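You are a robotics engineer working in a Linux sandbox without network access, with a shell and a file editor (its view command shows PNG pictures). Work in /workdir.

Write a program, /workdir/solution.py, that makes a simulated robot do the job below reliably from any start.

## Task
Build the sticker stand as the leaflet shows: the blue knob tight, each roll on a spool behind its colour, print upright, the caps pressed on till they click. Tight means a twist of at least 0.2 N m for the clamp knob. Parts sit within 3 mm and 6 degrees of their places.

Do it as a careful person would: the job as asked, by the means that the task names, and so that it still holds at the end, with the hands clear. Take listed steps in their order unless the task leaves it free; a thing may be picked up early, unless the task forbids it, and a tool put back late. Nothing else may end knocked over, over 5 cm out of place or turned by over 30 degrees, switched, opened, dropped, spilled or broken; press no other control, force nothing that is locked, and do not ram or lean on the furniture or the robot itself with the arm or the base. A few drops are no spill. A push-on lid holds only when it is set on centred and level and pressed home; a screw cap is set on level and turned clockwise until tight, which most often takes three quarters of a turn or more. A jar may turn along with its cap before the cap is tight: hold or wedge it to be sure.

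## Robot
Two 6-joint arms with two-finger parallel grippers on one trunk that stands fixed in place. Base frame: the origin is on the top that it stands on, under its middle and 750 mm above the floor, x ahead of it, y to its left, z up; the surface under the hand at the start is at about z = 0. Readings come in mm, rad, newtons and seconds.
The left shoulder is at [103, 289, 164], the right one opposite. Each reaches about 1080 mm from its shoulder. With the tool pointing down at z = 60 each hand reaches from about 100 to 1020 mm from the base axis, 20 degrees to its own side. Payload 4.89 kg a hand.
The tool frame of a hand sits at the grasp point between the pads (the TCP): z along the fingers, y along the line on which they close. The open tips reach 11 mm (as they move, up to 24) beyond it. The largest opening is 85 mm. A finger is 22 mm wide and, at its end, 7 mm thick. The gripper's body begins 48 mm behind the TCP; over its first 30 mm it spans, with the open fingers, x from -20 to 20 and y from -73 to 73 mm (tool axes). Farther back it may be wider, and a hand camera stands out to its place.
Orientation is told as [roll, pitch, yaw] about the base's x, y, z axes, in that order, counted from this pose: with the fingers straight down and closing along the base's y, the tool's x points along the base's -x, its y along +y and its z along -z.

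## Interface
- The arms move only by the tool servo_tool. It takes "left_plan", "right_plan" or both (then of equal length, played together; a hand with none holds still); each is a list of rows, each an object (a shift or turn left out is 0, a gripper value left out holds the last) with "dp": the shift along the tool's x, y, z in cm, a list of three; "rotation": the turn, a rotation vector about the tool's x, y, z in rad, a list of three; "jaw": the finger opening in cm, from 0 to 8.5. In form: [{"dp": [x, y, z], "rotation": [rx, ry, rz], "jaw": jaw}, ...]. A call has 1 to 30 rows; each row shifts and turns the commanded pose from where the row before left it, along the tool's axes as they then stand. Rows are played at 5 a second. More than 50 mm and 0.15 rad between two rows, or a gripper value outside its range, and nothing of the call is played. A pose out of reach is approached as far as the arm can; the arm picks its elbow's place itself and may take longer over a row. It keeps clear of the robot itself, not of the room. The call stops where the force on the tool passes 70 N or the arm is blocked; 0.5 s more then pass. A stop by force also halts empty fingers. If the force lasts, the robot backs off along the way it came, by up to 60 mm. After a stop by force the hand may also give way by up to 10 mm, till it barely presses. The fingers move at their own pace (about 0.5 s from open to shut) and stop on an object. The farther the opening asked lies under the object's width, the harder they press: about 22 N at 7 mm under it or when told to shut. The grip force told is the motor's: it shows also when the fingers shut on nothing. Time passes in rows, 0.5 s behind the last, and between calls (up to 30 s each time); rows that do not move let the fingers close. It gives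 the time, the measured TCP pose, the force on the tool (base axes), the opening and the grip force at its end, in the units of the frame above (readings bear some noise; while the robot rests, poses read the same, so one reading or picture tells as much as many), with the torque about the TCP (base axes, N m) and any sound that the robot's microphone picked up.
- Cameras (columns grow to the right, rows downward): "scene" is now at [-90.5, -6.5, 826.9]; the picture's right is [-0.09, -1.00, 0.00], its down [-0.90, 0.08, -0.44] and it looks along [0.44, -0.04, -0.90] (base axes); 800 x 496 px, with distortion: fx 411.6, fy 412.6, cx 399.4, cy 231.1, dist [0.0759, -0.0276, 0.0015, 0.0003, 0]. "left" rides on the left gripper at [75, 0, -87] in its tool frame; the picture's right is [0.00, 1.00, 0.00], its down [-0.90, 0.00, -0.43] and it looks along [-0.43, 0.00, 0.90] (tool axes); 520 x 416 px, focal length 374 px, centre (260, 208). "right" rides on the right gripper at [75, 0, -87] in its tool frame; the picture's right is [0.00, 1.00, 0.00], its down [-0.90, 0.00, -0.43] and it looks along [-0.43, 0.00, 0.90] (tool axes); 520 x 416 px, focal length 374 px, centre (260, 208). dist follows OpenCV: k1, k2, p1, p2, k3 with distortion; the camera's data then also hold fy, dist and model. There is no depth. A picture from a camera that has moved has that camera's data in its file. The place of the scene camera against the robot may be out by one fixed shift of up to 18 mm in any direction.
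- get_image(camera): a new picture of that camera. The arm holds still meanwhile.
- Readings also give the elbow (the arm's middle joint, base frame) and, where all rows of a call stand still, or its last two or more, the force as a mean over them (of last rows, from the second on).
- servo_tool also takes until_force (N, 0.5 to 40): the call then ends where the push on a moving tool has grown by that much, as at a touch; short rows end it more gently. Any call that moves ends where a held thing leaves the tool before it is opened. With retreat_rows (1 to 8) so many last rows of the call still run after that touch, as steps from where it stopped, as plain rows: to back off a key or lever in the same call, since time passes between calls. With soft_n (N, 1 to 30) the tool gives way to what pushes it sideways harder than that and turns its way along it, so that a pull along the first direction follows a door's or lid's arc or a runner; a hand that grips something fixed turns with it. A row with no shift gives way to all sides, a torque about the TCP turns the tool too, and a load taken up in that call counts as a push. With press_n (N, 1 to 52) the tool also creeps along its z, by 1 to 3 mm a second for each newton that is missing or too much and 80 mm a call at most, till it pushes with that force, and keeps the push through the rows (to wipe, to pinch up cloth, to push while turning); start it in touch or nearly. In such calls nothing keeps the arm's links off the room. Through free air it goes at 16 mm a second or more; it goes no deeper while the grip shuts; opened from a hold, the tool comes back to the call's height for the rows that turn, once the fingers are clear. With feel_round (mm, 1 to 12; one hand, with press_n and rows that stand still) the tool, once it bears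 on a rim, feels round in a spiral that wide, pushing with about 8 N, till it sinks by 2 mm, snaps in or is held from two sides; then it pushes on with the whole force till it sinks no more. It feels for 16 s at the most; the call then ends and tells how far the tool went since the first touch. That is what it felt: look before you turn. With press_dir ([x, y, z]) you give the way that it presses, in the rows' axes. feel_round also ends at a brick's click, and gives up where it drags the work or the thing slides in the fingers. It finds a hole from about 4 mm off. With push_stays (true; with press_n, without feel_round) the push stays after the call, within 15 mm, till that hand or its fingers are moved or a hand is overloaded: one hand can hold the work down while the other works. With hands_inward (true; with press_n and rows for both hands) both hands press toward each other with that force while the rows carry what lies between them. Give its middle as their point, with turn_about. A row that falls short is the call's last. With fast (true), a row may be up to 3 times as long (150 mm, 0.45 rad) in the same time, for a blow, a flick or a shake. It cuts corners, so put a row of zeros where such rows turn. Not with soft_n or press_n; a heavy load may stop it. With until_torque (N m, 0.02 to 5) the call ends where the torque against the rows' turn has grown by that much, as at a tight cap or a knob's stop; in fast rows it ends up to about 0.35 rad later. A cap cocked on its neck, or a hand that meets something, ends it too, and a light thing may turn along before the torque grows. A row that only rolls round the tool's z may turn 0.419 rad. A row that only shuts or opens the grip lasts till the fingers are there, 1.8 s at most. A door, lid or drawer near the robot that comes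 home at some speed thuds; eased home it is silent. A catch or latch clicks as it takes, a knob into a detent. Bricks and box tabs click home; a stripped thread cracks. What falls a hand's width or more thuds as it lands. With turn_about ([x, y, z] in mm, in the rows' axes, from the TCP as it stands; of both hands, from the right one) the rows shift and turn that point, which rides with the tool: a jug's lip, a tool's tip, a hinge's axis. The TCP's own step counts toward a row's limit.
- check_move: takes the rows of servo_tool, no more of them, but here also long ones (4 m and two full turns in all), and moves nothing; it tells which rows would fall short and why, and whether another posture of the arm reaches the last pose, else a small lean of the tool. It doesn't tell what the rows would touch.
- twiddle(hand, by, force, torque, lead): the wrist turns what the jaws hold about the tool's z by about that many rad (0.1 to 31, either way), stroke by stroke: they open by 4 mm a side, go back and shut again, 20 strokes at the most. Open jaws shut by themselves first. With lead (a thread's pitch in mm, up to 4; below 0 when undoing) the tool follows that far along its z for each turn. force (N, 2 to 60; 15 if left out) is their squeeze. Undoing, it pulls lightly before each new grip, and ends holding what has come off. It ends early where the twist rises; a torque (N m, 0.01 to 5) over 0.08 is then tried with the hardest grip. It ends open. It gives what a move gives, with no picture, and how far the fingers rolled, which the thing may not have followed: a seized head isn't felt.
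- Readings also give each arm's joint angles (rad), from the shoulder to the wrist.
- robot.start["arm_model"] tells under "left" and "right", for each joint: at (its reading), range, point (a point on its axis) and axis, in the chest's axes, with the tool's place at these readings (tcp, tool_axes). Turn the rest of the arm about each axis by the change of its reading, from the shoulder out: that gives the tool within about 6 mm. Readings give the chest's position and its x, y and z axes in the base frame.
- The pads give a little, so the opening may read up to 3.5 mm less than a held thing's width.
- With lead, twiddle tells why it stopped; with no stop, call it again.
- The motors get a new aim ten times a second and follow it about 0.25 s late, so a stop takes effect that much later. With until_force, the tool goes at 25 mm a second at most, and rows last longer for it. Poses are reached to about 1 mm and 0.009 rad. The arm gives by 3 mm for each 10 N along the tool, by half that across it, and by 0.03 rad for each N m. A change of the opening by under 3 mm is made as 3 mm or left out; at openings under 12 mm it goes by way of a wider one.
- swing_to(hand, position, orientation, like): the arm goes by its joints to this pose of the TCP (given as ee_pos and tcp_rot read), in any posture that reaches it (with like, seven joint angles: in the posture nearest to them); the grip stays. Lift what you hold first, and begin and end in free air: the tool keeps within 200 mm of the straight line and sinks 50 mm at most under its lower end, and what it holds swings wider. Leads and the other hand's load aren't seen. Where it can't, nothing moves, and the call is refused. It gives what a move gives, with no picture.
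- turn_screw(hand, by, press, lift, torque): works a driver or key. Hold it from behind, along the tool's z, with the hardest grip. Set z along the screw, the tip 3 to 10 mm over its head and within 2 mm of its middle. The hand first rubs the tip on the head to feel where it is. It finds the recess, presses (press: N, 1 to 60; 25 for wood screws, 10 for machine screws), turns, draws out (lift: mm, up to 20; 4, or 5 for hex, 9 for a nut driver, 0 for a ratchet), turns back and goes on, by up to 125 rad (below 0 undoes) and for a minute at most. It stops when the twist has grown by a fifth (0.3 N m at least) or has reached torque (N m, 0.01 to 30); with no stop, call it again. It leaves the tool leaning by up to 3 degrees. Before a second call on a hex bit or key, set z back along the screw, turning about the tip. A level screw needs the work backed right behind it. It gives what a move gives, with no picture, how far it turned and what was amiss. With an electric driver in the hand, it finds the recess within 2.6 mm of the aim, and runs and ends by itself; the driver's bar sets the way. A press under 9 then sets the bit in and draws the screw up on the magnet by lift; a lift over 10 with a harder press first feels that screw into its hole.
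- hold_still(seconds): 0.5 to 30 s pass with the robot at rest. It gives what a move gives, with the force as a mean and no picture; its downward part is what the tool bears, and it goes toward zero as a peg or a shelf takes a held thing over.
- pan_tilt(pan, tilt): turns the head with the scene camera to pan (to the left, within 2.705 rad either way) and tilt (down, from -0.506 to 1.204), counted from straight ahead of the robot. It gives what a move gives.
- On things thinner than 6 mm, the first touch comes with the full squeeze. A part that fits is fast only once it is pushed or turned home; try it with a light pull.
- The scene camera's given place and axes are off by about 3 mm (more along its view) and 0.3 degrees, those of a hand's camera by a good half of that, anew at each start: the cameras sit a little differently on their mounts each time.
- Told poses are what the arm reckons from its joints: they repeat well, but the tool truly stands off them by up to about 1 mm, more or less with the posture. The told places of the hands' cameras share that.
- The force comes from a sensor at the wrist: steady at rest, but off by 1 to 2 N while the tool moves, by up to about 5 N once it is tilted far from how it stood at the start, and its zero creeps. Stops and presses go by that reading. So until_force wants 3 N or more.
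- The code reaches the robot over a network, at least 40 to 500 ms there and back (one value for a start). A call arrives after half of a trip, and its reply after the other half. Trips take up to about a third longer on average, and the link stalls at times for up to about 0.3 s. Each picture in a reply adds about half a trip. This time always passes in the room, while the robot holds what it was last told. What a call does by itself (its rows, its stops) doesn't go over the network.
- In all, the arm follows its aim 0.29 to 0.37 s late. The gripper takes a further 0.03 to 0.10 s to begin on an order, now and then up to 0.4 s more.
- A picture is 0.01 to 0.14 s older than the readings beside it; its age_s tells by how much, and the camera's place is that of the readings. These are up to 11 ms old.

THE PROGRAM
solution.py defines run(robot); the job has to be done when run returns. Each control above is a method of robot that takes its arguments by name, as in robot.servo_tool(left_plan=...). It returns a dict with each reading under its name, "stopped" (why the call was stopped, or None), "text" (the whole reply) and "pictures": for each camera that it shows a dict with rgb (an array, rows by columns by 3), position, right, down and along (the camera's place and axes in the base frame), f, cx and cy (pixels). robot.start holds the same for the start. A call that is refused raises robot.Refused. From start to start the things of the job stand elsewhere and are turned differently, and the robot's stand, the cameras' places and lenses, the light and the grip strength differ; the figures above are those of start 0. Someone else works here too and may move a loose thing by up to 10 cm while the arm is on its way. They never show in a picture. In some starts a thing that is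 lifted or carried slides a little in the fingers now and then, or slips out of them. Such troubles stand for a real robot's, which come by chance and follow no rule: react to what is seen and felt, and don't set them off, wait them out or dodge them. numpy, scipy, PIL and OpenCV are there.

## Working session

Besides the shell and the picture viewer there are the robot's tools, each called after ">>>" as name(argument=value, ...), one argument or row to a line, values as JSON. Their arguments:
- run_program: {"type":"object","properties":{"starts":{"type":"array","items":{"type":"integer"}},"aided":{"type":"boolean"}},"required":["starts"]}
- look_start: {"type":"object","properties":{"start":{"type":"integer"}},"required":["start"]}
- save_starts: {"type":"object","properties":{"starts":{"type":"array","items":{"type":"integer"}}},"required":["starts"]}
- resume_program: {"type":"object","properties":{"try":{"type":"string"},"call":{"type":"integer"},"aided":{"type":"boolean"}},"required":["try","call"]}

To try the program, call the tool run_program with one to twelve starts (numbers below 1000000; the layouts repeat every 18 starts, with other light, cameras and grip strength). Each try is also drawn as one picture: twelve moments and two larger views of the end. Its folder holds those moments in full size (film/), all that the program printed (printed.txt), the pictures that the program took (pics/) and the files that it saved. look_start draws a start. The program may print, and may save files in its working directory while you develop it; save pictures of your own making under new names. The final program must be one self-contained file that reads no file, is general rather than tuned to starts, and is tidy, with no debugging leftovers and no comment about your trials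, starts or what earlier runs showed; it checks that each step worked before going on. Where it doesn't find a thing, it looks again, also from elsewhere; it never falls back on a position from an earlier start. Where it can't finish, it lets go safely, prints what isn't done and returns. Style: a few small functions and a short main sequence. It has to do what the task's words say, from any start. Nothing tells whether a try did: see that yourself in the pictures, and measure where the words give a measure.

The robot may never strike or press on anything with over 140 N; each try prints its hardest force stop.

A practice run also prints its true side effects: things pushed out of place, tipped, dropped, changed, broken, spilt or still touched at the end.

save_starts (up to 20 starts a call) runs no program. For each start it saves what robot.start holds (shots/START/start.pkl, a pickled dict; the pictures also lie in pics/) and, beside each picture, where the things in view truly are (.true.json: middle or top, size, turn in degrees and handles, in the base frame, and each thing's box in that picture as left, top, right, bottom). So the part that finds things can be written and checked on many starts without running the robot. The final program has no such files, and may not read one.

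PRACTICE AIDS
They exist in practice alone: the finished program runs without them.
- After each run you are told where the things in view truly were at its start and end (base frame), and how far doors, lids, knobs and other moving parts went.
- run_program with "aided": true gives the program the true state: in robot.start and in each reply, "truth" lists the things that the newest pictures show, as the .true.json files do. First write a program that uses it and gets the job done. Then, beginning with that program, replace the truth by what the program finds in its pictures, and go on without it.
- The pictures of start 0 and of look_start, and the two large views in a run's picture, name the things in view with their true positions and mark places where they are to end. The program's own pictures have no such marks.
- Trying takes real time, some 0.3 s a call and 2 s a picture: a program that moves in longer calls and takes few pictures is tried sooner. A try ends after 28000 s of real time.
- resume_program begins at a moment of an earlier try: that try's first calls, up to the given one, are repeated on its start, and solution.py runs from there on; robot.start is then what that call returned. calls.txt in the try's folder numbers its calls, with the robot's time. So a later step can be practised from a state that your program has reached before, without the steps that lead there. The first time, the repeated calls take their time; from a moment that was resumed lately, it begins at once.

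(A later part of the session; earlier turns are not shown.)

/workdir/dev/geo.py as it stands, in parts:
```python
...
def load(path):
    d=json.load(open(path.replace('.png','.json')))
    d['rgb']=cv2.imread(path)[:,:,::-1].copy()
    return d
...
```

View /tmp/m.png

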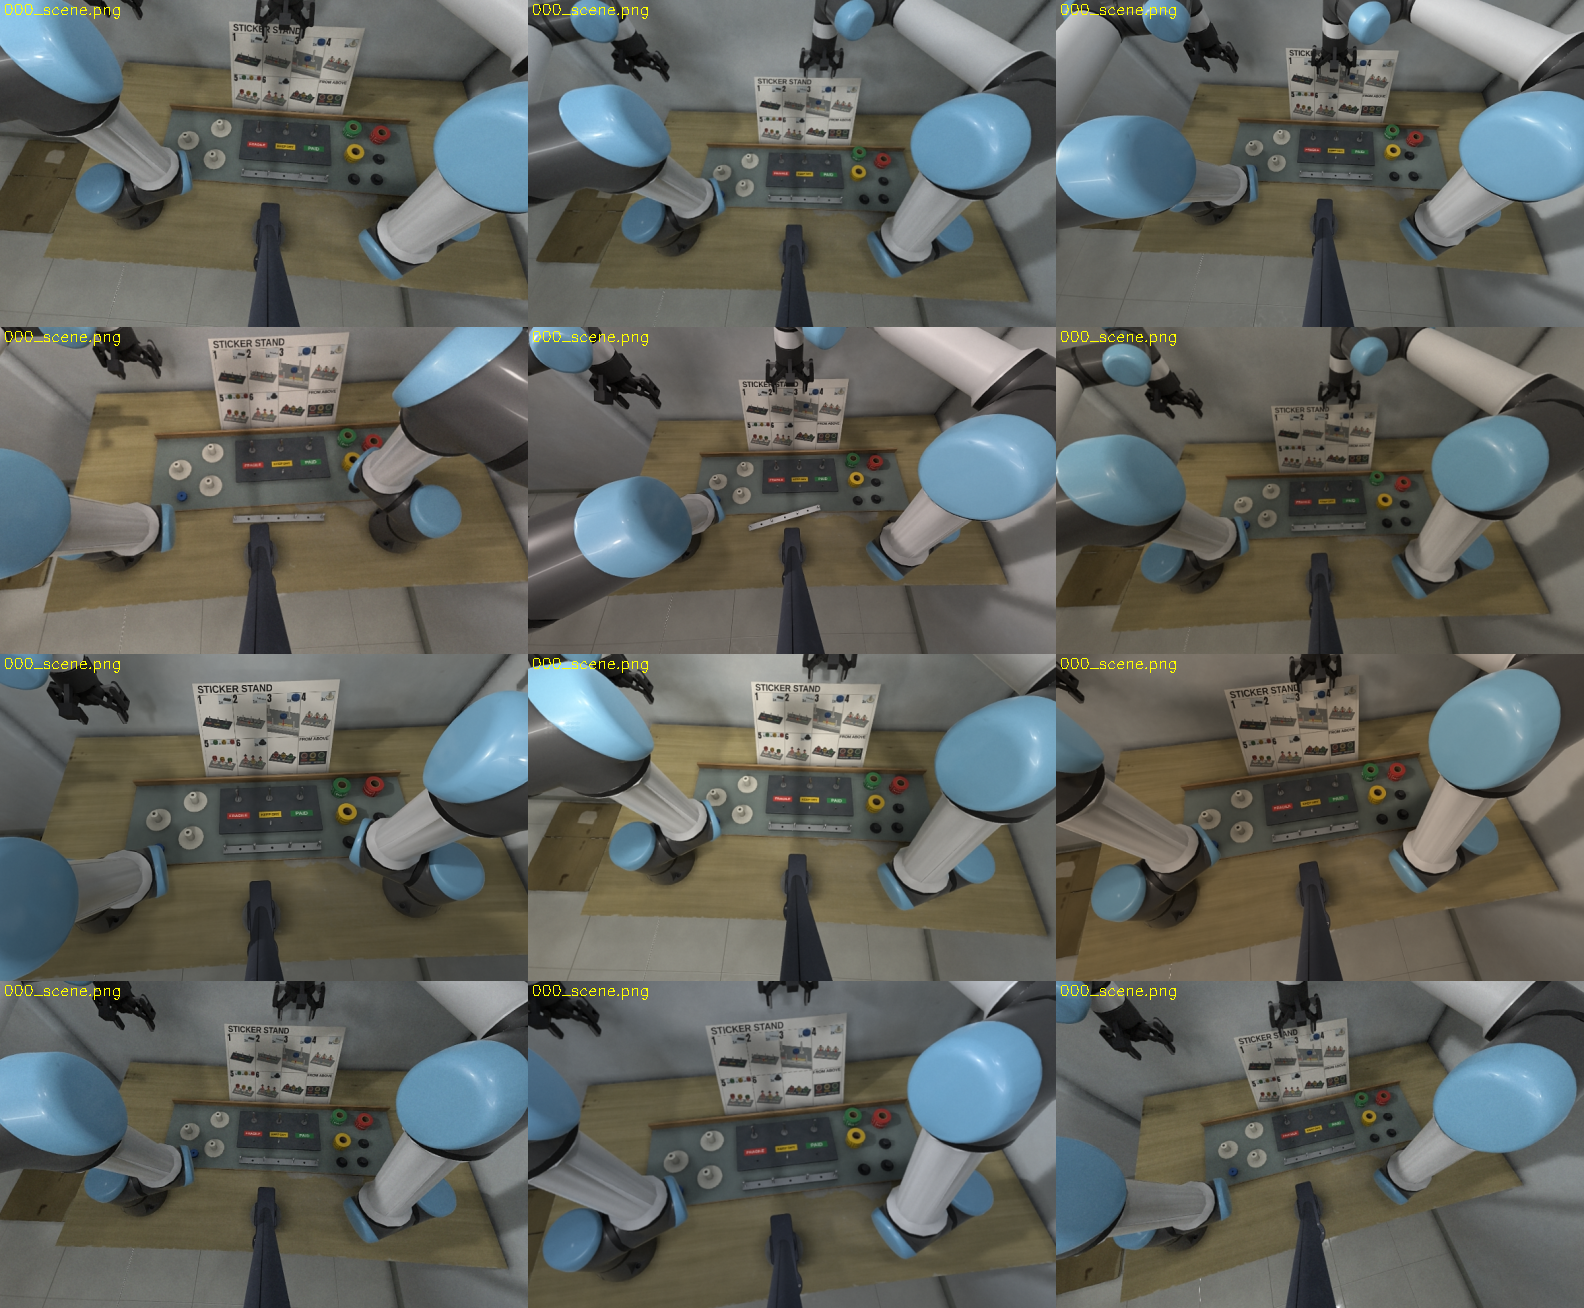

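```bash
cd /workdir; df -h . | tail -1; du -sh runs; ls runs/010_start2 runs/010_start2/pics | head -20; python3 - <<'E'
import pickle,cv2,numpy as np
L=pickle.load(open('runs/010_start2/log.pkl','rb'))
print([ (i,l['tag']) for i,l in enumerate(L)])
for l in L:
    if l['tag']=='refind cap':
        print([t for t in l['truth'] if t['tilt']>5]); print({k:v for k,v in l['pic'].items() if k!='rgb'})
d=pickle.load(open('shots/0/start.pkl','rb'))
print(d.keys()); 
for s in ('left','right'):
    print(d['arm_model'][s])
for s in range(18):
    d=pickle.load(open(f'shots/{s}/start.pkl','rb'))
    print(s,d['left_ee_pos'],d['right_ee_pos'],d['left_joint angles'][0],d['right_joint angles'][0],d['chest position'],d['arm_model']['left']['joints'][0]['point'] if 'joints' in d['arm_model']['left'] else '')
E
```

```text
/dev/vda        252G  1.9G   80G   3% /
459M	runs
runs/010_start2:
calls.txt
film
film.png
log.pkl
pics
printed.txt
solution.py

runs/010_start2/pics:
000_left.json
000_left.png
000_right.json
000_right.png
000_scene.json
000_scene.png
006_right.json
006_right.png
009_right.json
009_right.png
[(0, 'survey'), (1, 'survey'), (2, 'survey'), (3, 'calib'), (4, 'calib'), (5, 'calib'), (6, 'above knob'), (7, 'gripped knob'), (8, 'refind knob'), (9, 'above knob'), (10, 'gripped knob'), (11, 'held knob'), (12, 'seated knob'), (13, 'after knob'), (14, 'above spool'), (15, 'gripped spool'), (16, 'held spool'), (17, 'seated spool'), (18, 'after spool'), (19, 'above spool'), (20, 'gripped spool'), (21, 'held spool'), (22, 'seated spool'), (23, 'after spool'), (24, 'above spool'), (25, 'gripped spool'), (26, 'held spool'), (27, 'seated spool'), (28, 'after spool'), (29, 'survey'), (30, 'survey'), (31, 'survey'), (32, 'calib'), (33, 'calib'), (34, 'calib'), (35, 'above sticker roll'),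 (36, 'gripped sticker roll'), (37, 'held sticker roll'), (38, 'seated sticker roll'), (39, 'after sticker roll'), (40, 'above sticker roll'), (41, 'gripped sticker roll'), (42, 'held sticker roll'), (43, 'seated sticker roll'), (44, 'after sticker roll'), (45, 'above sticker roll'), (46, 'gripped sticker roll'), (47, 'held sticker roll'), (48, 'seated sticker roll'), (49, 'after sticker roll'), (50, 'above cap'), (51, 'gripped cap'), (52, 'held cap'), (53, 'seated cap'), (54, 'after cap'), (55, 'above cap'), (56, 'gripped cap'), (57, 'held cap'), (58, 'seated cap'), (59, 'after cap'), (60, 'above cap'), (61, 'gripped cap'), (62, 'held cap'), (63, 'refind cap'), (64, 'survey'), (65, 'survey'), (66, 'survey')]
[{'name': 'spindle cap', 'centre': [246.0, -224.0, 21.0], 'size': [40.0, 38.0, 21.0], 'yaw': -85.0, 'tilt': 116, 'foot_top_z': [-6.0, 48.0]}]
{'position': array([ 268.1, -166.6,  366.7]), 'right': array([ 0.3958,  0.9183, -0.0068]), 'down': array([ 0.8309, -0.3549,  0.4286]), 'along': array([ 0.3912, -0.1753, -0.9035]), 'f': 373.5, 'cx': 260.0, 'cy': 208.0, 'age_s': 0.044}
dict_keys(['stopped', 'text', 'clock', 'left_ee_pos', 'left_tcp_rot', 'left_ft_force', 'left_moment', 'left_width', 'left_finger_force', 'left_joint angles', 'left_elbow', 'right_ee_pos', 'right_tcp_rot', 'right_ft_force', 'right_moment', 'right_width', 'right_finger_force', 'right_joint angles', 'right_elbow', 'chest position', 'chest axes', 'head pan, tilt', 'pictures', 'arm_model'])
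{'at': [-0.31364, -0.06091, 0.0, 1.80764, 1.74655, 1.56992, -0.31486], 'range': [[-2.96706, 2.96706], [-1.65806, 1.95477], [0.0, 0.0], [0.03491, 2.86234], [-1.15192, 4.76475], [-2.96706, 2.96706], [-3.05433, 3.05433]], 'point': [[60.0, 420.0, 0.0], [102.6, 288.7, 0.0], [102.6, 288.7, 0.0], [37.6, 405.4, 424.2], [404.7, 524.4, 355.6], [443.9, 403.6, 355.6], [539.0, 434.4, 255.6]], 'axis': [[0.0, 0.0, -1.0], [-0.3085, 0.9512, 0.0], [0.0, 0.0, 0.0], [-0.3085, 0.9512, 0.0], [0.3085, -0.9512, 0.0], [0.9512, 0.3085, -0.0001], [-0.0002, 0.0009, 1.0]], 'slides': [False, False, False, False, False, False, False], 'tcp': [539.0, 434.3, 113.6], 'tool_axes': [[-1.0, 0.0012, -0.0002], [0.0012, 1.0, -0.0009], [0.0002, -0.0009, -1.0]]}
{'at': [0.40195, 0.25203, 0.0, 1.36694, 1.61932, 1.57115, 0.40177], 'range': [[-2.96706, 2.96706], [-1.65806, 1.95477], [0.0, 0.0], [0.03491, 2.86234], [-1.15192, 4.76475], [-2.96706, 2.96706], [-3.05433, 3.05433]], 'point': [[60.0, -420.0, 0.0], [6.0, -293.0, 0.0], [6.0, -293.0, 0.0], [154.8, -372.1, 411.6], [515.1, -218.9, 392.7], [465.5, -102.1, 392.7], [557.5, -63.0, 292.7]], 'axis': [[0.0, 0.0, 1.0], [-0.3912, 0.9203, 0.0], [0.0, 0.0, 0.0], [-0.3912, 0.9203, 0.0], [0.3912, -0.9203, 0.0], [-0.9203, -0.3912, -0.0003], [0.0004, -0.0001, -1.0]], 'slides': [False, False, False, False, False, False, False], 'tcp': [557.6, -63.0, 150.7], 'tool_axes': [[-1.0, -0.0001, -0.0004], [-0.0001, 1.0, -0.0001], [0.0004, -0.0001, -1.0]]}
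0 [539.0, 434.3, 277.4] [557.6, -63.1, 314.9] -0.314 0.401 [-0.0, -0.1, 163.8] 
1 [556.3, 471.9, 299.5] [474.7, 0.7, 334.5] -0.377 0.564 [-0.0, -0.1, 164.0] 
2 [508.9, 500.9, 322.1] [555.3, -79.6, 314.5] -0.476 0.377 [0.1, 0.1, 164.1] 
3 [463.4, 373.8, 282.8] [474.7, -10.5, 274.7] -0.223 0.546 [0.1, -0.2, 163.9] 
4 [472.9, 302.6, 265.4] [407.0, -644.5, 383.5] -0.042 -0.904 [-0.0, -0.2, 163.9] 
5 [405.5, 442.3, 339.5] [474.8, -4.4, 331.6] -0.463 0.557 [0.1, 0.1, 164.1] 
6 [513.0, 447.7, 302.0] [554.2, -86.0, 292.9] -0.361 0.367 [0.1, 0.2, 164.0] 
7 [432.3, 357.6, 306.9] [497.4, -495.3, 433.0] -0.197 -0.478 [-0.1, 0.0, 164.0] 
8 [516.1, 527.9, 251.1] [557.3, -68.5, 322.3] -0.522 0.393 [0.0, 0.0, 163.9] 
9 [555.0, 565.5, 318.5] [550.8, -103.6, 277.7] -0.55 0.342 [-0.1, -0.0, 164.0] 
10 [506.5, 421.6, 314.9] [556.8, -68.6, 332.7] -0.309 0.394 [0.0, -0.1, 163.9] 
11 [567.5, 473.6, 297.2] [555.4, -79.7, 356.3] -0.372 0.377 [0.0, 0.1, 164.3] 
12 [503.0, 329.5, 332.3] [466.0, -91.3, 354.8] -0.099 0.422 [-0.0, -0.2, 163.9] 
13 [480.1, 288.8, 328.2] [402.7, -652.4, 378.6] -0.007 -0.925 [0.0, -0.2, 164.0] 
14 [418.4, 456.0, 270.7] [475.3, 8.2, 269.9] -0.482 0.574 [0.0, 0.1, 164.0] 
15 [593.5, 349.5, 300.7] [525.2, -198.4, 339.5] -0.12 0.182 [0.1, -0.0, 163.8] 
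16 [501.2, 490.8, 344.3] [474.6, -10.1, 347.5] -0.464 0.548 [-0.1, 0.0, 164.1] 
17 [516.1, 512.8, 256.4] [497.9, -482.6, 424.1] -0.492 -0.449 [-0.1, 0.1, 164.1] 
```

```bash
cd /workdir; mkdir -p dev/old; mv dev/lib0.py dev/lib1.py dev/aided1.py dev/meas*.py dev/old/; cat > dev/arm2.py <<'E'
import cv2, pickle
import numpy as np
from scipy.spatial.transform import Rotation

DOWN = np.diag([-1., 1., -1.])
UP = np.array([0., 0., 1.])
LOG=[]; TXT=open('log.txt','w')
def log(*a): print(*a,file=TXT,flush=True)
def event(*a): print('EVENT',*a); log('EVENT',*a)
np.set_printoptions(precision=2,suppress=True,linewidth=200)

class Setback(Exception):
    """A step went wrong and may be tried again."""

def turn(vector):
    return Rotation.from_rotvec(vector).as_matrix()

def turn_of(matrix):
    return Rotation.from_matrix(matrix).as_rotvec()

def axes(pose):
    return turn(pose[5] * UP) @ turn([pose[3], pose[4], 0]) @ DOWN

def rows(start, goal, step, swing=0.13):
    change = goal - start
    count = int(np.ceil(max(np.linalg.norm(change[:3]) / step, np.linalg.norm(change[3:]) / swing, 1)))
    poses = np.linspace(start, goal, count + 1)
    return [{'dp': (axes(a).T @ (b - a)[:3] / 10).tolist(), 'rotation': turn_of(axes(a).T @ axes(b)).tolist()}
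            for a, b in zip(poses, poses[1:])]

class Arm:
    def __init__(self, robot, side):
        self.robot, self.side = robot, side
        self.sign = 1 if side == 'left' else -1
        self.heading = -0.75 * self.sign
        self.grip = None
        self.read(robot.start)
        self.aim = self.pose

    def pose_of(self, position, tool):
        m = tool @ DOWN
        yaw = np.arctan2(m[1, 0] - m[0, 1], m[0, 0] + m[1, 1])
        yaw = (yaw - self.heading + np.pi) % (2 * np.pi) - np.pi + self.heading
        return np.array([*position, *turn_of(turn(-yaw * UP) @ m)[:2], yaw])

    def read(self, reply):
        tool = Rotation.from_euler('xyz', reply[self.side + '_tcp_rot']).as_matrix() @ DOWN
        self.pose = self.pose_of(reply[self.side + '_ee_pos'], tool)
        self.force = np.array(reply[self.side + '_ft_force'])
        self.width = reply[self.side + '_width']
        self.reply=reply
        return reply

    def show(s,what):
        r=s.reply
        extra=' | '.join(l for l in r['text'].split('\n') if not l.startswith(('clock','left_','right_','chest','head pan','right joints','left joints')))[:400]
        log(f"[{r['clock']}]",s.side[0], what, '->', s.pose, 'f', s.force,'m',r[s.side+'_moment'], 'w', s.width, r[s.side+'_finger_force'], extra)

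    def play(self, plan, **options):
        for first in range(0, len(plan), 30):
            reply = self.read(self.robot.servo_tool(**{self.side + '_plan': plan[first:first + 30]}, **options))
            if reply['stopped'] or 'out of reach' in reply['text']:
                break
        return reply

    def near(self, goal):
        miss = self.pose - goal
        return np.linalg.norm(miss[:3]) < 3 and np.linalg.norm(miss[3:]) < 0.03

    def go(self, goal, step=40):
        goal = np.array([*goal, *self.aim[len(goal):]], float)
        for _ in range(3):
            reply = self.play(rows(self.aim, goal, step))
            self.show(f'go {goal}')
            arrived = self.near(goal) and not reply['stopped']
            self.aim = goal + 0.3 * (self.pose - goal) if arrived else self.pose
            if self.grip and ('left the tool' in reply['text'] or self.width < self.grip - 4):
                raise Setback('the part left the fingers')
            if arrived: return
            if reply['stopped']: break
        raise Setback('the arm did not get to its aim')

    def probe(self, goal, force=6, step=5):
        goal = np.array([*goal, *self.aim[len(goal):]], float)
        start=self.aim
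        reply = self.play(rows(start, goal, step), until_force=force)
        self.show(f'probe {goal}')
        way=(goal-start)[:3]
        self.aim = start+(goal-start)*((self.pose-start)[:3]@way)/(way@way) if reply['stopped'] else goal
        if not self.near(self.aim): self.aim=self.pose
        return bool(reply['stopped'])

    def jaw(self, opening):
        self.play([{'jaw': opening / 10}]); self.show(f'jaw {opening}')

    def reaches(self, *goals):
        poses = [self.aim, *(np.array(goal, float) for goal in goals)]
        plan = [row for a, b in zip(poses, poses[1:]) for row in rows(a, b, 150, 0.7)]
        return 'every row' in self.robot.check_move(**{self.side + '_plan': plan})['text']

    def look(self,tag):
        r=self.robot.get_image(camera=self.side); self.read(r)
        pic=dict(r['pictures'][self.side]); self.truth=r.get('truth')
        pic['png']=cv2.imencode('.png',pic.pop('rgb'))[1]
        LOG.append(dict(tag=tag,side=self.side,pic=pic,truth=self.truth,pose=self.pose.copy(),w=self.width))
        log('look',len(LOG)-1,tag)
        return self.truth

    def rise(self, z=130):
        if self.aim[2] < z-1: self.go([*self.aim[:2], z])
    def park(self):
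        self.rise(200)
        self.go([370, self.sign*170, 350, 0,0,0]); self.go([270, self.sign*115, 670])
    def unpark(self):
        self.go([370, self.sign*170, 350, 0,0,0])
E
cat > dev/aided2.py <<'E'
H=np.pi/2
SPEC={'bar':(22,26,46),'knob':(31,27,54),'spool':(24,42,50),'roll':(56,34,82),'cap':(21.5,27,44)}
def things(truth,name): return [t for t in truth if name in t['name']]
def nearest(truth,name,xy):
    c=things(truth,name)
    return min(c,key=lambda t:np.hypot(t['centre'][0]-xy[0],t['centre'][1]-xy[1])) if c else None
def brief(t): return t and (t['name'],t['centre'],t['yaw'],t['tilt'],t['foot_top_z'])
def top(A,xy,tag):
    A.rise(); 
    for x,y in (xy,(max(xy[0],270),np.clip(xy[1],-300,300))):
        g=[x+30,y,280,0,0.445,0]
        if A.reaches(g):
            A.go(g); return A.look(tag)
    event('view unreachable',xy); return []
def pick(A,name,kind,t):
    width,gz,op=SPEC[kind]
    for attempt in range(4):
        c=np.array(t['centre'],float); z0=t['foot_top_z'][0]
        if kind=='bar': z0=c[2]-26
        p=np.array([c[0],c[1],z0+gz])
        s=-A.sign
        if kind=='bar': yaws=[np.radians(t['yaw'])%np.pi]
        else: yaws=[s*y for y in (0,0.8,1.57,2.2,2.8,-0.8,-1.4)]
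        if kind=='roll':
            o=[np.array(q['centre'][:2])-c[:2] for q in A.truth if 'sticker roll' in q['name'] and q['name']!=t['name']]+[np.array([425+28-c[0],0])]
            yaws.sort(key=lambda y:-min(60,min(np.linalg.norm(d-k*50*np.array([-np.sin(y),np.cos(y)])) for d in o for k in(-1,1))))
        A.jaw(op); A.rise()
        yaw=next((y for y in yaws if A.reaches([*p[:2],130,0,0,y],[*p,0,0,y])),None)
        if yaw is None: event('unreachable',name,c); return None
        A.go([*p[:2],130,0,0,yaw])
        n=nearest(A.look('hover '+kind),name,c)
        moved=n is None or np.linalg.norm(np.array(n['centre'])-c)>3
        if not moved:
            hit=A.probe(p,step=10)
            n=nearest(A.look('around '+kind),name,c)
            moved=hit or n is None or np.linalg.norm(np.array(n['centre'])-c)>3
            if moved: event('late move',hit)
        if moved:
            event('moved',name,c,brief(n)); t=nearest(top(A,c[:2],'refind '+kind),name,c); event('now',brief(t))
            if t is None or t['tilt']>15: return None
            continue
        A.jaw(0)
        n=nearest(A.look('gripped '+kind),name,c)
        if abs(A.width-width)>3:
            event('missed',name,c,brief(n),A.width); A.jaw(op); t=nearest(top(A,c[:2],'refind '+kind),name,c)
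            if t is None or t['tilt']>15: return None
            continue
        A.grip=A.width
        return axes(A.pose).T@(np.array(n['centre'])-A.pose[:3]),n
def fit(A,name,kind,t,xy,tip,seat,yaw_to=0.):
    width,gz,op=SPEC[kind]
    for attempt in range(3):
        t=nearest(top(A,t['centre'][:2],'top '+kind),name,t['centre']) or t
        g=pick(A,name,kind,t)
        if g is None: return False
        zc={'bar':50,'knob':80}.get(kind,98)+gz
        try:
            A.go([*A.aim[:2],zc],step=25)
            A.go([*xy,zc,0,0,yaw_to],step=25)
            A.go([*xy,tip+6+gz],step=15)
            n=nearest(A.look('held '+kind),name,A.pose)
            if A.width<width-4: raise Setback('gone')
        except Setback as e:
            A.grip=None; at=A.pose.copy()
            A.jaw(op); t=nearest([q for q in top(A,A.pose[:2],'refind '+kind) if q['foot_top_z'][0]<21 or kind=='bar'],name,at); event('DROP',e,name,'from',g[1]['centre'],'at',at[:3],'lies',brief(t))
            if t is None: return False
            if t['tilt']>10:
                for y in (0,1.2,-1.2):
                    q=[*t['centre'][:2],140,0,0,y]
                    if A.reaches(q): A.go(q); A.look('toppled '+kind)
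                return False
            continue
        off=axes(A.pose).T@(np.array(n['centre'])-A.pose[:3])
        if np.linalg.norm(off-g[0])>1.8 or n['tilt']>1: event('slid',name,np.round(off-g[0],1),n['tilt'])
        d=np.array(xy)-np.array(n['centre'][:2])
        if np.linalg.norm(d)<1.5: d*=0
        A.go(A.aim[:3]+[*d,0]); dz=n['foot_top_z'][0]-seat
        A.probe(A.aim[:3]-[0,0,dz+3],step=4)
        if kind=='cap':
            A.play([{}]*10,press_n=45); A.aim=A.pose; A.show('press')
            if 'snap' not in A.reply['text']: event('no snap')
            for i in range(4):
                if A.force[2]<5: break
                A.play(rows(A.aim,A.aim+[0,0,A.force[2]*0.3,0,0,0],10)); A.aim=A.pose; A.show('ease')
        n=nearest(A.look('seated '+kind),name,A.pose); log('SEAT',brief(n))
        if abs(n['foot_top_z'][0]-seat)>2: event('bad seat',brief(n))
        A.grip=None
        if kind=='knob':
            for i in range(5):
                r=A.read(A.robot.twiddle(hand=A.side,by=30,force=20,torque=0.35,lead=1.0)); A.aim=A.pose; A.show('twiddle')
                if 'torque asked' in r['text']: break
            else: event('knob not tight')
        A.jaw(op); A.go([*A.aim[:2],140]); A.look('after '+kind)
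        return True
    return False
def calib(A,b):
    for y,d in ((0,-10),(1.3,0),(-1.3,0)):
        A.go([b[0]-22+d,b[1],130,0,0,y]); A.look('calib')
def uniq(T): return list({(t['name'],tuple(t['centre'])):t for t in T}.values())
def run(robot):
    L, R = Arm(robot,'left'), Arm(robot,'right')
    try:
        L.park(); R.unpark(); R.jaw(85)
        T=top(R,(270,-40),'survey'); b=things(T,'base')[0]['centre']; calib(R,b)
        T=uniq(T+top(R,(270,b[1]+270),'survey'))
        fit(R,'guide bar','bar',things(T,'guide bar')[0],[b[0]-54.6,b[1]-.3],42,20,H)
        fit(R,'knob','knob',things(T,'knob')[0],[b[0]-54.6,b[1]-.3],42,38)
        for t,v in zip(sorted(things(T,'spool'),key=lambda t:t['centre'][1]),(-100,0,100)):
            fit(R,'spool','spool',t,[b[0]+35,b[1]+v],83,23)
        R.park(); L.unpark(); L.jaw(85)
        top(L,(270,b[1]),'survey'); calib(L,b); T=top(L,(270,b[1]-270),'survey')
        for c,v in (('red',100),('yellow',0),('green',-100)):
            fit(L,c,'roll',things(T,c)[0],[b[0]+35,b[1]+v],83,27)
        for t,v in zip(sorted([t for t in things(T,'cap')],key=lambda t:-t['centre'][1]),(100,0,-100)):
            fit(L,'cap','cap',t,[b[0]+35,b[1]+v],83,71)
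        top(L,(270,b[1]),'survey')
    finally:
        pickle.dump(LOG,open('log.pkl','wb'))
E
cat dev/arm2.py dev/aided2.py > solution.py; python3 -c "import ast;ast.parse(open('solution.py').read())"
```

```text
(no output)
```

>>> run_program(
  starts=[1,12],
  aided=true,
)

```text
start 1: the program crashed; ended at 10 s after 7 calls; force stops 0; side effects: none; picture: runs/011_start1/film.png
truly, at the start (base frame, mm): roll spool middle [360.0, 200.0, 32.0], turned -90.0 degrees; red sticker roll middle [365.0, -370.0, 28.0], turned -90.0 degrees; roll spool middle [235.0, 205.0, 32.0], turned -90.0 degrees; yellow sticker roll middle [285.0, -275.0, 28.0], turned -90.0 degrees; roll spool middle [300.0, 310.0, 32.0], turned -90.0 degrees; green sticker roll middle [380.0, -275.0, 28.0], turned -90.0 degrees; guide bar middle [188.0, -40.0, 34.0], turned -90.0 degrees; spindle cap middle [200.0, -275.0, 19.0], turned -90.0 degrees; spindle cap middle [205.0, -350.0, 19.0], turned -90.0 degrees; spindle cap middle [280.0, -365.0, 19.0], turned -90.0 degrees; clamp knob middle [200.0, 295.0, 17.0], turned -90.0 degrees; leaflet middle [545.0, -40.0, 133.0], turned -90.0 degrees; sticker stand base middle [320.0, -40.0, 45.0], turned -90.0 degrees; sticker kit board middle [295.0, -40.0, 19.0], turned -90.0 degrees
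truly, at the end (base frame, mm): roll spool middle [360.0, 200.0, 32.0], turned -90.0 degrees; red sticker roll middle [365.0, -370.0, 28.0], turned -90.0 degrees; roll spool middle [235.0, 205.0, 32.0], turned -90.0 degrees; yellow sticker roll middle [285.0, -275.0, 28.0], turned -90.0 degrees; roll spool middle [300.0, 310.0, 32.0], turned -90.0 degrees; green sticker roll middle [380.0, -275.0, 28.0], turned -90.0 degrees; guide bar middle [188.0, -40.0, 34.0], turned -90.0 degrees; spindle cap middle [200.0, -275.0, 19.0], turned -90.0 degrees; spindle cap middle [205.0, -350.0, 19.0], turned -90.0 degrees; spindle cap middle [280.0, -365.0, 19.0], turned -90.0 degrees; clamp knob middle [200.0, 295.0, 17.0], turned -90.0 degrees; sticker stand base middle [320.0, -40.0, 45.0], turned -90.0 degrees; sticker kit board middle [295.0, -40.0, 19.0], turned -90.0 degrees; leaflet middle [545.0, -40.0, 133.0], turned -90.0 degrees
Traceback (most recent call last):
  File "solution.py", line 219, in run
    T=top(R,(270,-40),'survey'); b=things(T,'base')[0]['centre']; calib(R,b)
  File "solution.py", line 128, in top
    A.go(g); return A.look(tag)
                    ~~~~~~^^^^^
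  File "solution.py", line 102, in look
    r=self.robot.get_image(camera=self.side); self.read(r)
                                              ~~~~~~~~~^^^
  File "solution.py", line 47, in read
    tool = Rotation.from_euler('xyz', reply[self.side + '_tcp_rot']).as_matrix() @ DOWN
                                      ~~~~~^^^^^^^^^^^^^^^^^^^^^^^^
KeyError: 'right_tcp_rot'

start 12: the program crashed; ended at 9 s after 7 calls; force stops 0; side effects: none; picture: runs/011_start12/film.png
truly, at the start (base frame, mm): roll spool middle [360.0, 150.0, 32.0], turned -90.0 degrees; red sticker roll middle [365.0, -420.0, 28.0], turned -90.0 degrees; roll spool middle [235.0, 155.0, 32.0], turned -90.0 degrees; yellow sticker roll middle [285.0, -325.0, 28.0], turned -90.0 degrees; roll spool middle [300.0, 260.0, 32.0], turned -90.0 degrees; green sticker roll middle [380.0, -325.0, 28.0], turned -90.0 degrees; guide bar middle [188.0, -90.0, 34.0], turned -90.0 degrees; spindle cap middle [200.0, -325.0, 19.0], turned -90.0 degrees; spindle cap middle [205.0, -400.0, 19.0], turned -90.0 degrees; spindle cap middle [280.0, -415.0, 19.0], turned -90.0 degrees; clamp knob middle [200.0, 245.0, 17.0], turned -90.0 degrees; leaflet middle [545.0, -90.0, 133.0], turned -90.0 degrees; sticker stand base middle [320.0, -90.0, 45.0], turned -90.0 degrees; sticker kit board middle [295.0, -90.0, 19.0], turned -90.0 degrees
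truly, at the end (base frame, mm): roll spool middle [360.0, 150.0, 32.0], turned -90.0 degrees; red sticker roll middle [365.0, -420.0, 28.0], turned -90.0 degrees; roll spool middle [235.0, 155.0, 32.0], turned -90.0 degrees; yellow sticker roll middle [285.0, -325.0, 28.0], turned -90.0 degrees; roll spool middle [300.0, 260.0, 32.0], turned -90.0 degrees; green sticker roll middle [380.0, -325.0, 28.0], turned -90.0 degrees; guide bar middle [188.0, -90.0, 34.0], turned -90.0 degrees; spindle cap middle [200.0, -325.0, 19.0], turned -90.0 degrees; spindle cap middle [205.0, -400.0, 19.0], turned -90.0 degrees; spindle cap middle [280.0, -415.0, 19.0], turned -90.0 degrees; clamp knob middle [200.0, 245.0, 17.0], turned -90.0 degrees; sticker stand base middle [320.0, -90.0, 45.0], turned -90.0 degrees; sticker kit board middle [295.0, -90.0, 19.0], turned -90.0 degrees; leaflet middle [545.0, -90.0, 133.0], turned -90.0 degrees
Traceback (most recent call last):
  File "solution.py", line 219, in run
    T=top(R,(270,-40),'survey'); b=things(T,'base')[0]['centre']; calib(R,b)
  File "solution.py", line 128, in top
    A.go(g); return A.look(tag)
                    ~~~~~~^^^^^
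  File "solution.py", line 102, in look
    r=self.robot.get_image(camera=self.side); self.read(r)
                                              ~~~~~~~~~^^^
  File "solution.py", line 47, in read
    tool = Rotation.from_euler('xyz', reply[self.side + '_tcp_rot']).as_matrix() @ DOWN
                                      ~~~~~^^^^^^^^^^^^^^^^^^^^^^^^
KeyError: 'right_tcp_rot'
```

```bash
cd /workdir; sed -i 's/r=self.robot.get_image(camera=self.side); self.read(r)/r=self.robot.get_image(camera=self.side)/' dev/arm2.py; cat dev/arm2.py dev/aided2.py > solution.py; rm -rf runs/011_*
```

```text
(no output)
```

>>> run_program(
  starts=[1,12],
  aided=true,
)

```text
start 1: the program ran to its end; ended at 490 s after 280 calls; force stops 0; side effects: none; picture: runs/012_start1/film.png
truly, at the start (base frame, mm): roll spool middle [360.0, 200.0, 32.0], turned -90.0 degrees; red sticker roll middle [365.0, -370.0, 28.0], turned -90.0 degrees; roll spool middle [235.0, 205.0, 32.0], turned -90.0 degrees; yellow sticker roll middle [285.0, -275.0, 28.0], turned -90.0 degrees; roll spool middle [300.0, 310.0, 32.0], turned -90.0 degrees; green sticker roll middle [380.0, -275.0, 28.0], turned -90.0 degrees; guide bar middle [188.0, -40.0, 34.0], turned -90.0 degrees; spindle cap middle [200.0, -275.0, 19.0], turned -90.0 degrees; spindle cap middle [205.0, -350.0, 19.0], turned -90.0 degrees; spindle cap middle [280.0, -365.0, 19.0], turned -90.0 degrees; clamp knob middle [200.0, 295.0, 17.0], turned -90.0 degrees; leaflet middle [545.0, -40.0, 133.0], turned -90.0 degrees; sticker stand base middle [320.0, -40.0, 45.0], turned -90.0 degrees; sticker kit board middle [295.0, -40.0, 19.0], turned -90.0 degrees
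truly, at the end (base frame, mm): roll spool middle [355.0, -140.0, 47.0], turned -90.0 degrees; red sticker roll middle [355.0, 60.0, 47.0], turned -44.0 degrees; roll spool middle [355.0, -41.0, 47.0], turned -90.0 degrees; yellow sticker roll middle [355.0, -40.0, 47.0], turned -90.0 degrees; roll spool middle [355.0, 60.0, 47.0], turned -90.0 degrees; green sticker roll middle [356.0, -140.0, 47.0], turned -90.0 degrees; guide bar middle [266.0, -41.0, 46.0], turned -90.0 degrees; spindle cap middle [355.0, 60.0, 81.0], turned -90.0 degrees; spindle cap middle [355.0, -40.0, 81.0], turned -43.0 degrees; spindle cap middle [355.0, -140.0, 81.0], turned -90.0 degrees; clamp knob middle [265.0, -41.0, 41.0], turned -119.0 degrees; sticker stand base middle [320.0, -40.0, 45.0], turned -90.0 degrees; sticker kit board middle [295.0, -40.0, 19.0], turned -90.0 degrees; leaflet middle [545.0, -40.0, 133.0], turned -90.0 degrees
EVENT view unreachable [365.0, -370.0]

start 12: the program ran to its end; ended at 476 s after 284 calls; force stops 0; side effects: none; picture: runs/012_start12/film.png
truly, at the start (base frame, mm): roll spool middle [360.0, 150.0, 32.0], turned -90.0 degrees; red sticker roll middle [365.0, -420.0, 28.0], turned -90.0 degrees; roll spool middle [235.0, 155.0, 32.0], turned -90.0 degrees; yellow sticker roll middle [285.0, -325.0, 28.0], turned -90.0 degrees; roll spool middle [300.0, 260.0, 32.0], turned -90.0 degrees; green sticker roll middle [380.0, -325.0, 28.0], turned -90.0 degrees; guide bar middle [188.0, -90.0, 34.0], turned -90.0 degrees; spindle cap middle [200.0, -325.0, 19.0], turned -90.0 degrees; spindle cap middle [205.0, -400.0, 19.0], turned -90.0 degrees; spindle cap middle [280.0, -415.0, 19.0], turned -90.0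 degrees; clamp knob middle [200.0, 245.0, 17.0], turned -90.0 degrees; leaflet middle [545.0, -90.0, 133.0], turned -90.0 degrees; sticker stand base middle [320.0, -90.0, 45.0], turned -90.0 degrees; sticker kit board middle [295.0, -90.0, 19.0], turned -90.0 degrees
truly, at the end (base frame, mm): roll spool middle [355.0, -190.0, 47.0], turned -90.0 degrees; red sticker roll middle [356.0, 9.0, 47.0], turned -49.0 degrees; roll spool middle [355.0, -90.0, 47.0], turned -90.0 degrees; yellow sticker roll middle [355.0, -91.0, 47.0], turned -95.0 degrees; roll spool middle [355.0, 10.0, 47.0], turned -90.0 degrees; green sticker roll middle [354.0, -191.0, 47.0], turned -90.0 degrees; guide bar middle [265.0, -91.0, 46.0], turned -90.0 degrees; spindle cap middle [355.0, 10.0, 81.0], turned -90.0 degrees; spindle cap middle [355.0, -90.0, 81.0], turned 36.0 degrees; spindle cap middle [355.0, -190.0, 81.0], turned -91.0 degrees; clamp knob middle [265.0, -90.0, 41.0], turned -107.0 degrees; sticker stand base middle [320.0, -90.0, 45.0], turned -90.0 degrees; sticker kit board middle [295.0, -90.0, 19.0], turned -90.0 degrees; leaflet middle [545.0, -90.0, 133.0], turned -90.0 degrees
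EVENT bad seat ('roll spool', [355.0, 10.0, 79.0], -90.0, 0, [55.0, 103.0])
EVENT view unreachable [365.0, -420.0]
EVENT slid yellow [-1.1  0.3  1.6] 0
EVENT view unreachable [380.0, -325.0]
```

```bash
cd /workdir; grep -n -B8 -A4 "bad seat" runs/012_start12/log.txt | cut -c1-330; grep -n -B3 -A3 "view unre" runs/012_start12/log.txt | cut -c1-250; grep -E "press|ease|twiddle" runs/012_start12/log.txt | cut -c1-600; tail -3 runs/012_start12/calls.txt
```

```text
107-[287.8] r go [300. 260. 140.   0.   0.   0.] -> [299.  259.6 139.9   0.    0.    0. ] f [ 0.1 -0.4 -0.8] m [0.07, 0.02, -0.01] w 24.0 30.0 
108-[290.7] r go [355.  10. 140.   0.   0.   0.] -> [354.5   9.5 140.3   0.    0.    0. ] f [-0.2  0.3 -0.3] m [-0.04, -0.03, 0.01] w 24.0 30.0 
109-[291.5] r go [355.  10. 131.   0.   0.   0.] -> [354.6   9.5 131.1   0.    0.    0. ] f [-0.1 -0.2  0.2] m [0.04, -0.02, 0.02] w 24.0 29.7 
110-look 37 held spool
111-[292.5] r go [354.88   9.85 131.03   0.     0.     0.  ] -> [354.7   9.6 131.3   0.    0.    0. ] f [ 0.1 -0.3  0.2] m [0.04, 0.01, 0.02] w 24.0 29.9 
112-[295.2] r probe [354.83   9.78  62.11   0.     0.     0.  ] -> [354.2   9.8  98.1  -0.   -0.    0. ] f [-0.3 -0.3 -0.2] m [0.02, 0.01, -0.01] w 24.0 29.8 stopped in row 11 (right hand): the force on the tool changed by as much as was asked; the commanded pose now lies on the row's line, as far along as the tool got
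113-look 38 seated spool
114-SEAT ('roll spool', [355.0, 10.0, 79.0], -90.0, 0, [55.0, 103.0])
115:EVENT bad seat ('roll spool', [355.0, 10.0, 79.0], -90.0, 0, [55.0, 103.0])
116-[296.4] r jaw 50 -> [355.3  10.4  97.9  -0.   -0.    0. ] f [-0.1 -0.1  0.1] m [0.01, -0.01, 0.0] w 49.9 0.0 
117-[297.4] r go [354.83   9.78 140.     0.     0.     0.  ] -> [355.3   10.6  139.6   -0.    -0.01   0.  ] f [-0.3  0.  -0.2] m [0.0, -0.05, 0.0] w 49.9 0.1 
118-look 39 after spool
119-[298.6] r go [354.97  10.02 200.     0.    -0.     0.  ] -> [354.6   10.8  200.    -0.    -0.01   0.  ] f [-0.1 -0.6 -0.3] m [0.08, -0.01, 0.0] w 49.9 0.1 
131-look 43 calib
132-[321.0] l go [ 300.   -300.    280.      0.      0.45    0.  ] -> [ 299.6  -300.5   279.9     0.01    0.45    0.  ] f [-1.1  1.1 -1. ] m [-0.15, -0.08, 0.03] w 85.1 0.1 
133-look 44 survey
134:EVENT view unreachable [365.0, -420.0]
135-[322.0] l jaw 82 -> [ 299.8  -300.3   279.6     0.      0.45   -0.  ] f [-0.9  1.4 -0.7] m [-0.19, -0.06, 0.05] w 82.5 0.1 
136-[324.3] l go [ 365.  -420.   130.     0.     0.    -0.8] -> [ 364.7  -420.1   129.9     0.      0.01   -0.8 ] f [ 0.1  0.6 -0.4] m [-0.1, 0.01, 0.01] w 82.5 0.0 
137-look 45 hover roll
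--
171-[367.4] l jaw 82 -> [354.8 -90.5  62.5   0.    0.    0. ] f [0.  0.4 0.3] m [-0.05, 0.01, 0.03] w 82.1 0.1 
172-[368.4] l go [354.96 -90.05 140.    -0.     0.     0.  ] -> [354.5 -90.1 140.3  -0.    0.    0. ] f [-0.2  0.5 -0.2] m [-0.05, -0.07, -0.01] w 82.1 0.0 
173-look 57 after roll
174:EVENT view unreachable [380.0, -325.0]
175-[369.5] l jaw 82 -> [354.6 -90.2 139.9   0.    0.    0. ] f [-0.1  0.6  0.3] m [-0.07, -0.04, 0.0] w 82.1 0.1 
176-[371.4] l go [ 380. -325.  130.    0.    0.    0.] -> [ 380.3 -325.6  130.2    0.     0.    -0. ] f [-0.6  0.6 -0.4] m [-0.09, -0.07, 0.04] w 82.1 0.1 
177-look 58 hover roll
[127.3] r twiddle -> [264.8  -90.4   60.5    0.01  -0.01  -1.92] f [ 0.1 -0.2  0.1] m [0.02, 0.01, 0.0] w 46.9 0.0 fingers rolled: 17.628 | strokes: 7
[190.1] r twiddle -> [265.1  -90.    58.1    0.    -0.01  -1.93] f [0.1 0.1 0.2] m [0.0, 0.01, 0.01] w 46.9 0.0 fingers rolled: 15.708 | strokes: 6
[224.8] r twiddle -> [265.1  -90.3   56.7   -0.     0.     0.49] f [0.  0.1 0.3] m [-0.02, 0.0, 0.01] w 46.9 0.1 fingers rolled: 4.451 | strokes: 4 | stopped: the twist at the wrist rose to the torque asked for
[411.7] l press -> [354.2    9.9   97.6    0.    -0.01  -0.  ] f [-9.1 11.8 44.8] m [0.26, 0.18, 0.01] w 22.0 29.7 heard: snap
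[412.8] l ease -> [354.2    9.9   97.6    0.    -0.01  -0.  ] f [-2.   5.7 12.5] m [0.06, 0.02, 0.02] w 22.0 29.9 
[413.6] l ease -> [354.3   9.9  97.6   0.   -0.   -0. ] f [-0.3  4.1  2.5] m [-0.02, -0.1, 0.0] w 22.0 29.2 
[442.4] l press -> [356.8 -89.9  97.4  -0.   -0.    0. ] f [-5.3 10.  43.3] m [0.08, 0.16, 0.04] w 21.1 30.3 heard: snap
[443.4] l ease -> [356.7 -89.9  97.5  -0.   -0.    0. ] f [ 0.7  2.9 12.8] m [-0.11, 0.02, 0.06] w 21.1 29.9 
[444.3] l ease -> [356.7 -89.9  97.5  -0.   -0.    0. ] f [2.3 1.1 5.4] m [-0.15, -0.01, 0.05] w 21.1 29.8 
[445.1] l ease -> [356.7 -89.9  97.5  -0.   -0.    0. ] f [ 3.3 -0.2  0.4] m [-0.16, -0.07, 0.03] w 21.1 30.1 
[469.1] l press -> [ 353.2  -189.9    97.6    -0.     -0.01   -0.01] f [-6.4  8.  46.4] m [0.12, -0.02, 0.01] w 22.0 30.4 heard: snap
[470.2] l ease -> [ 353.3  -189.9    97.7    -0.     -0.01   -0.01] f [-0.6  0.3 15.8] m [-0.08, -0.16, 0.02] w 22.0 29.3 
[471.0] l ease -> [ 353.3  -189.8    97.7    -0.     -0.     -0.01] f [ 1.8 -2.6  4.8] m [-0.17, -0.15, 0.01] w 22.0 29.5 
282 473.8 s check_move
283 475.5 s servo_tool
284 475.6 s get_image
```

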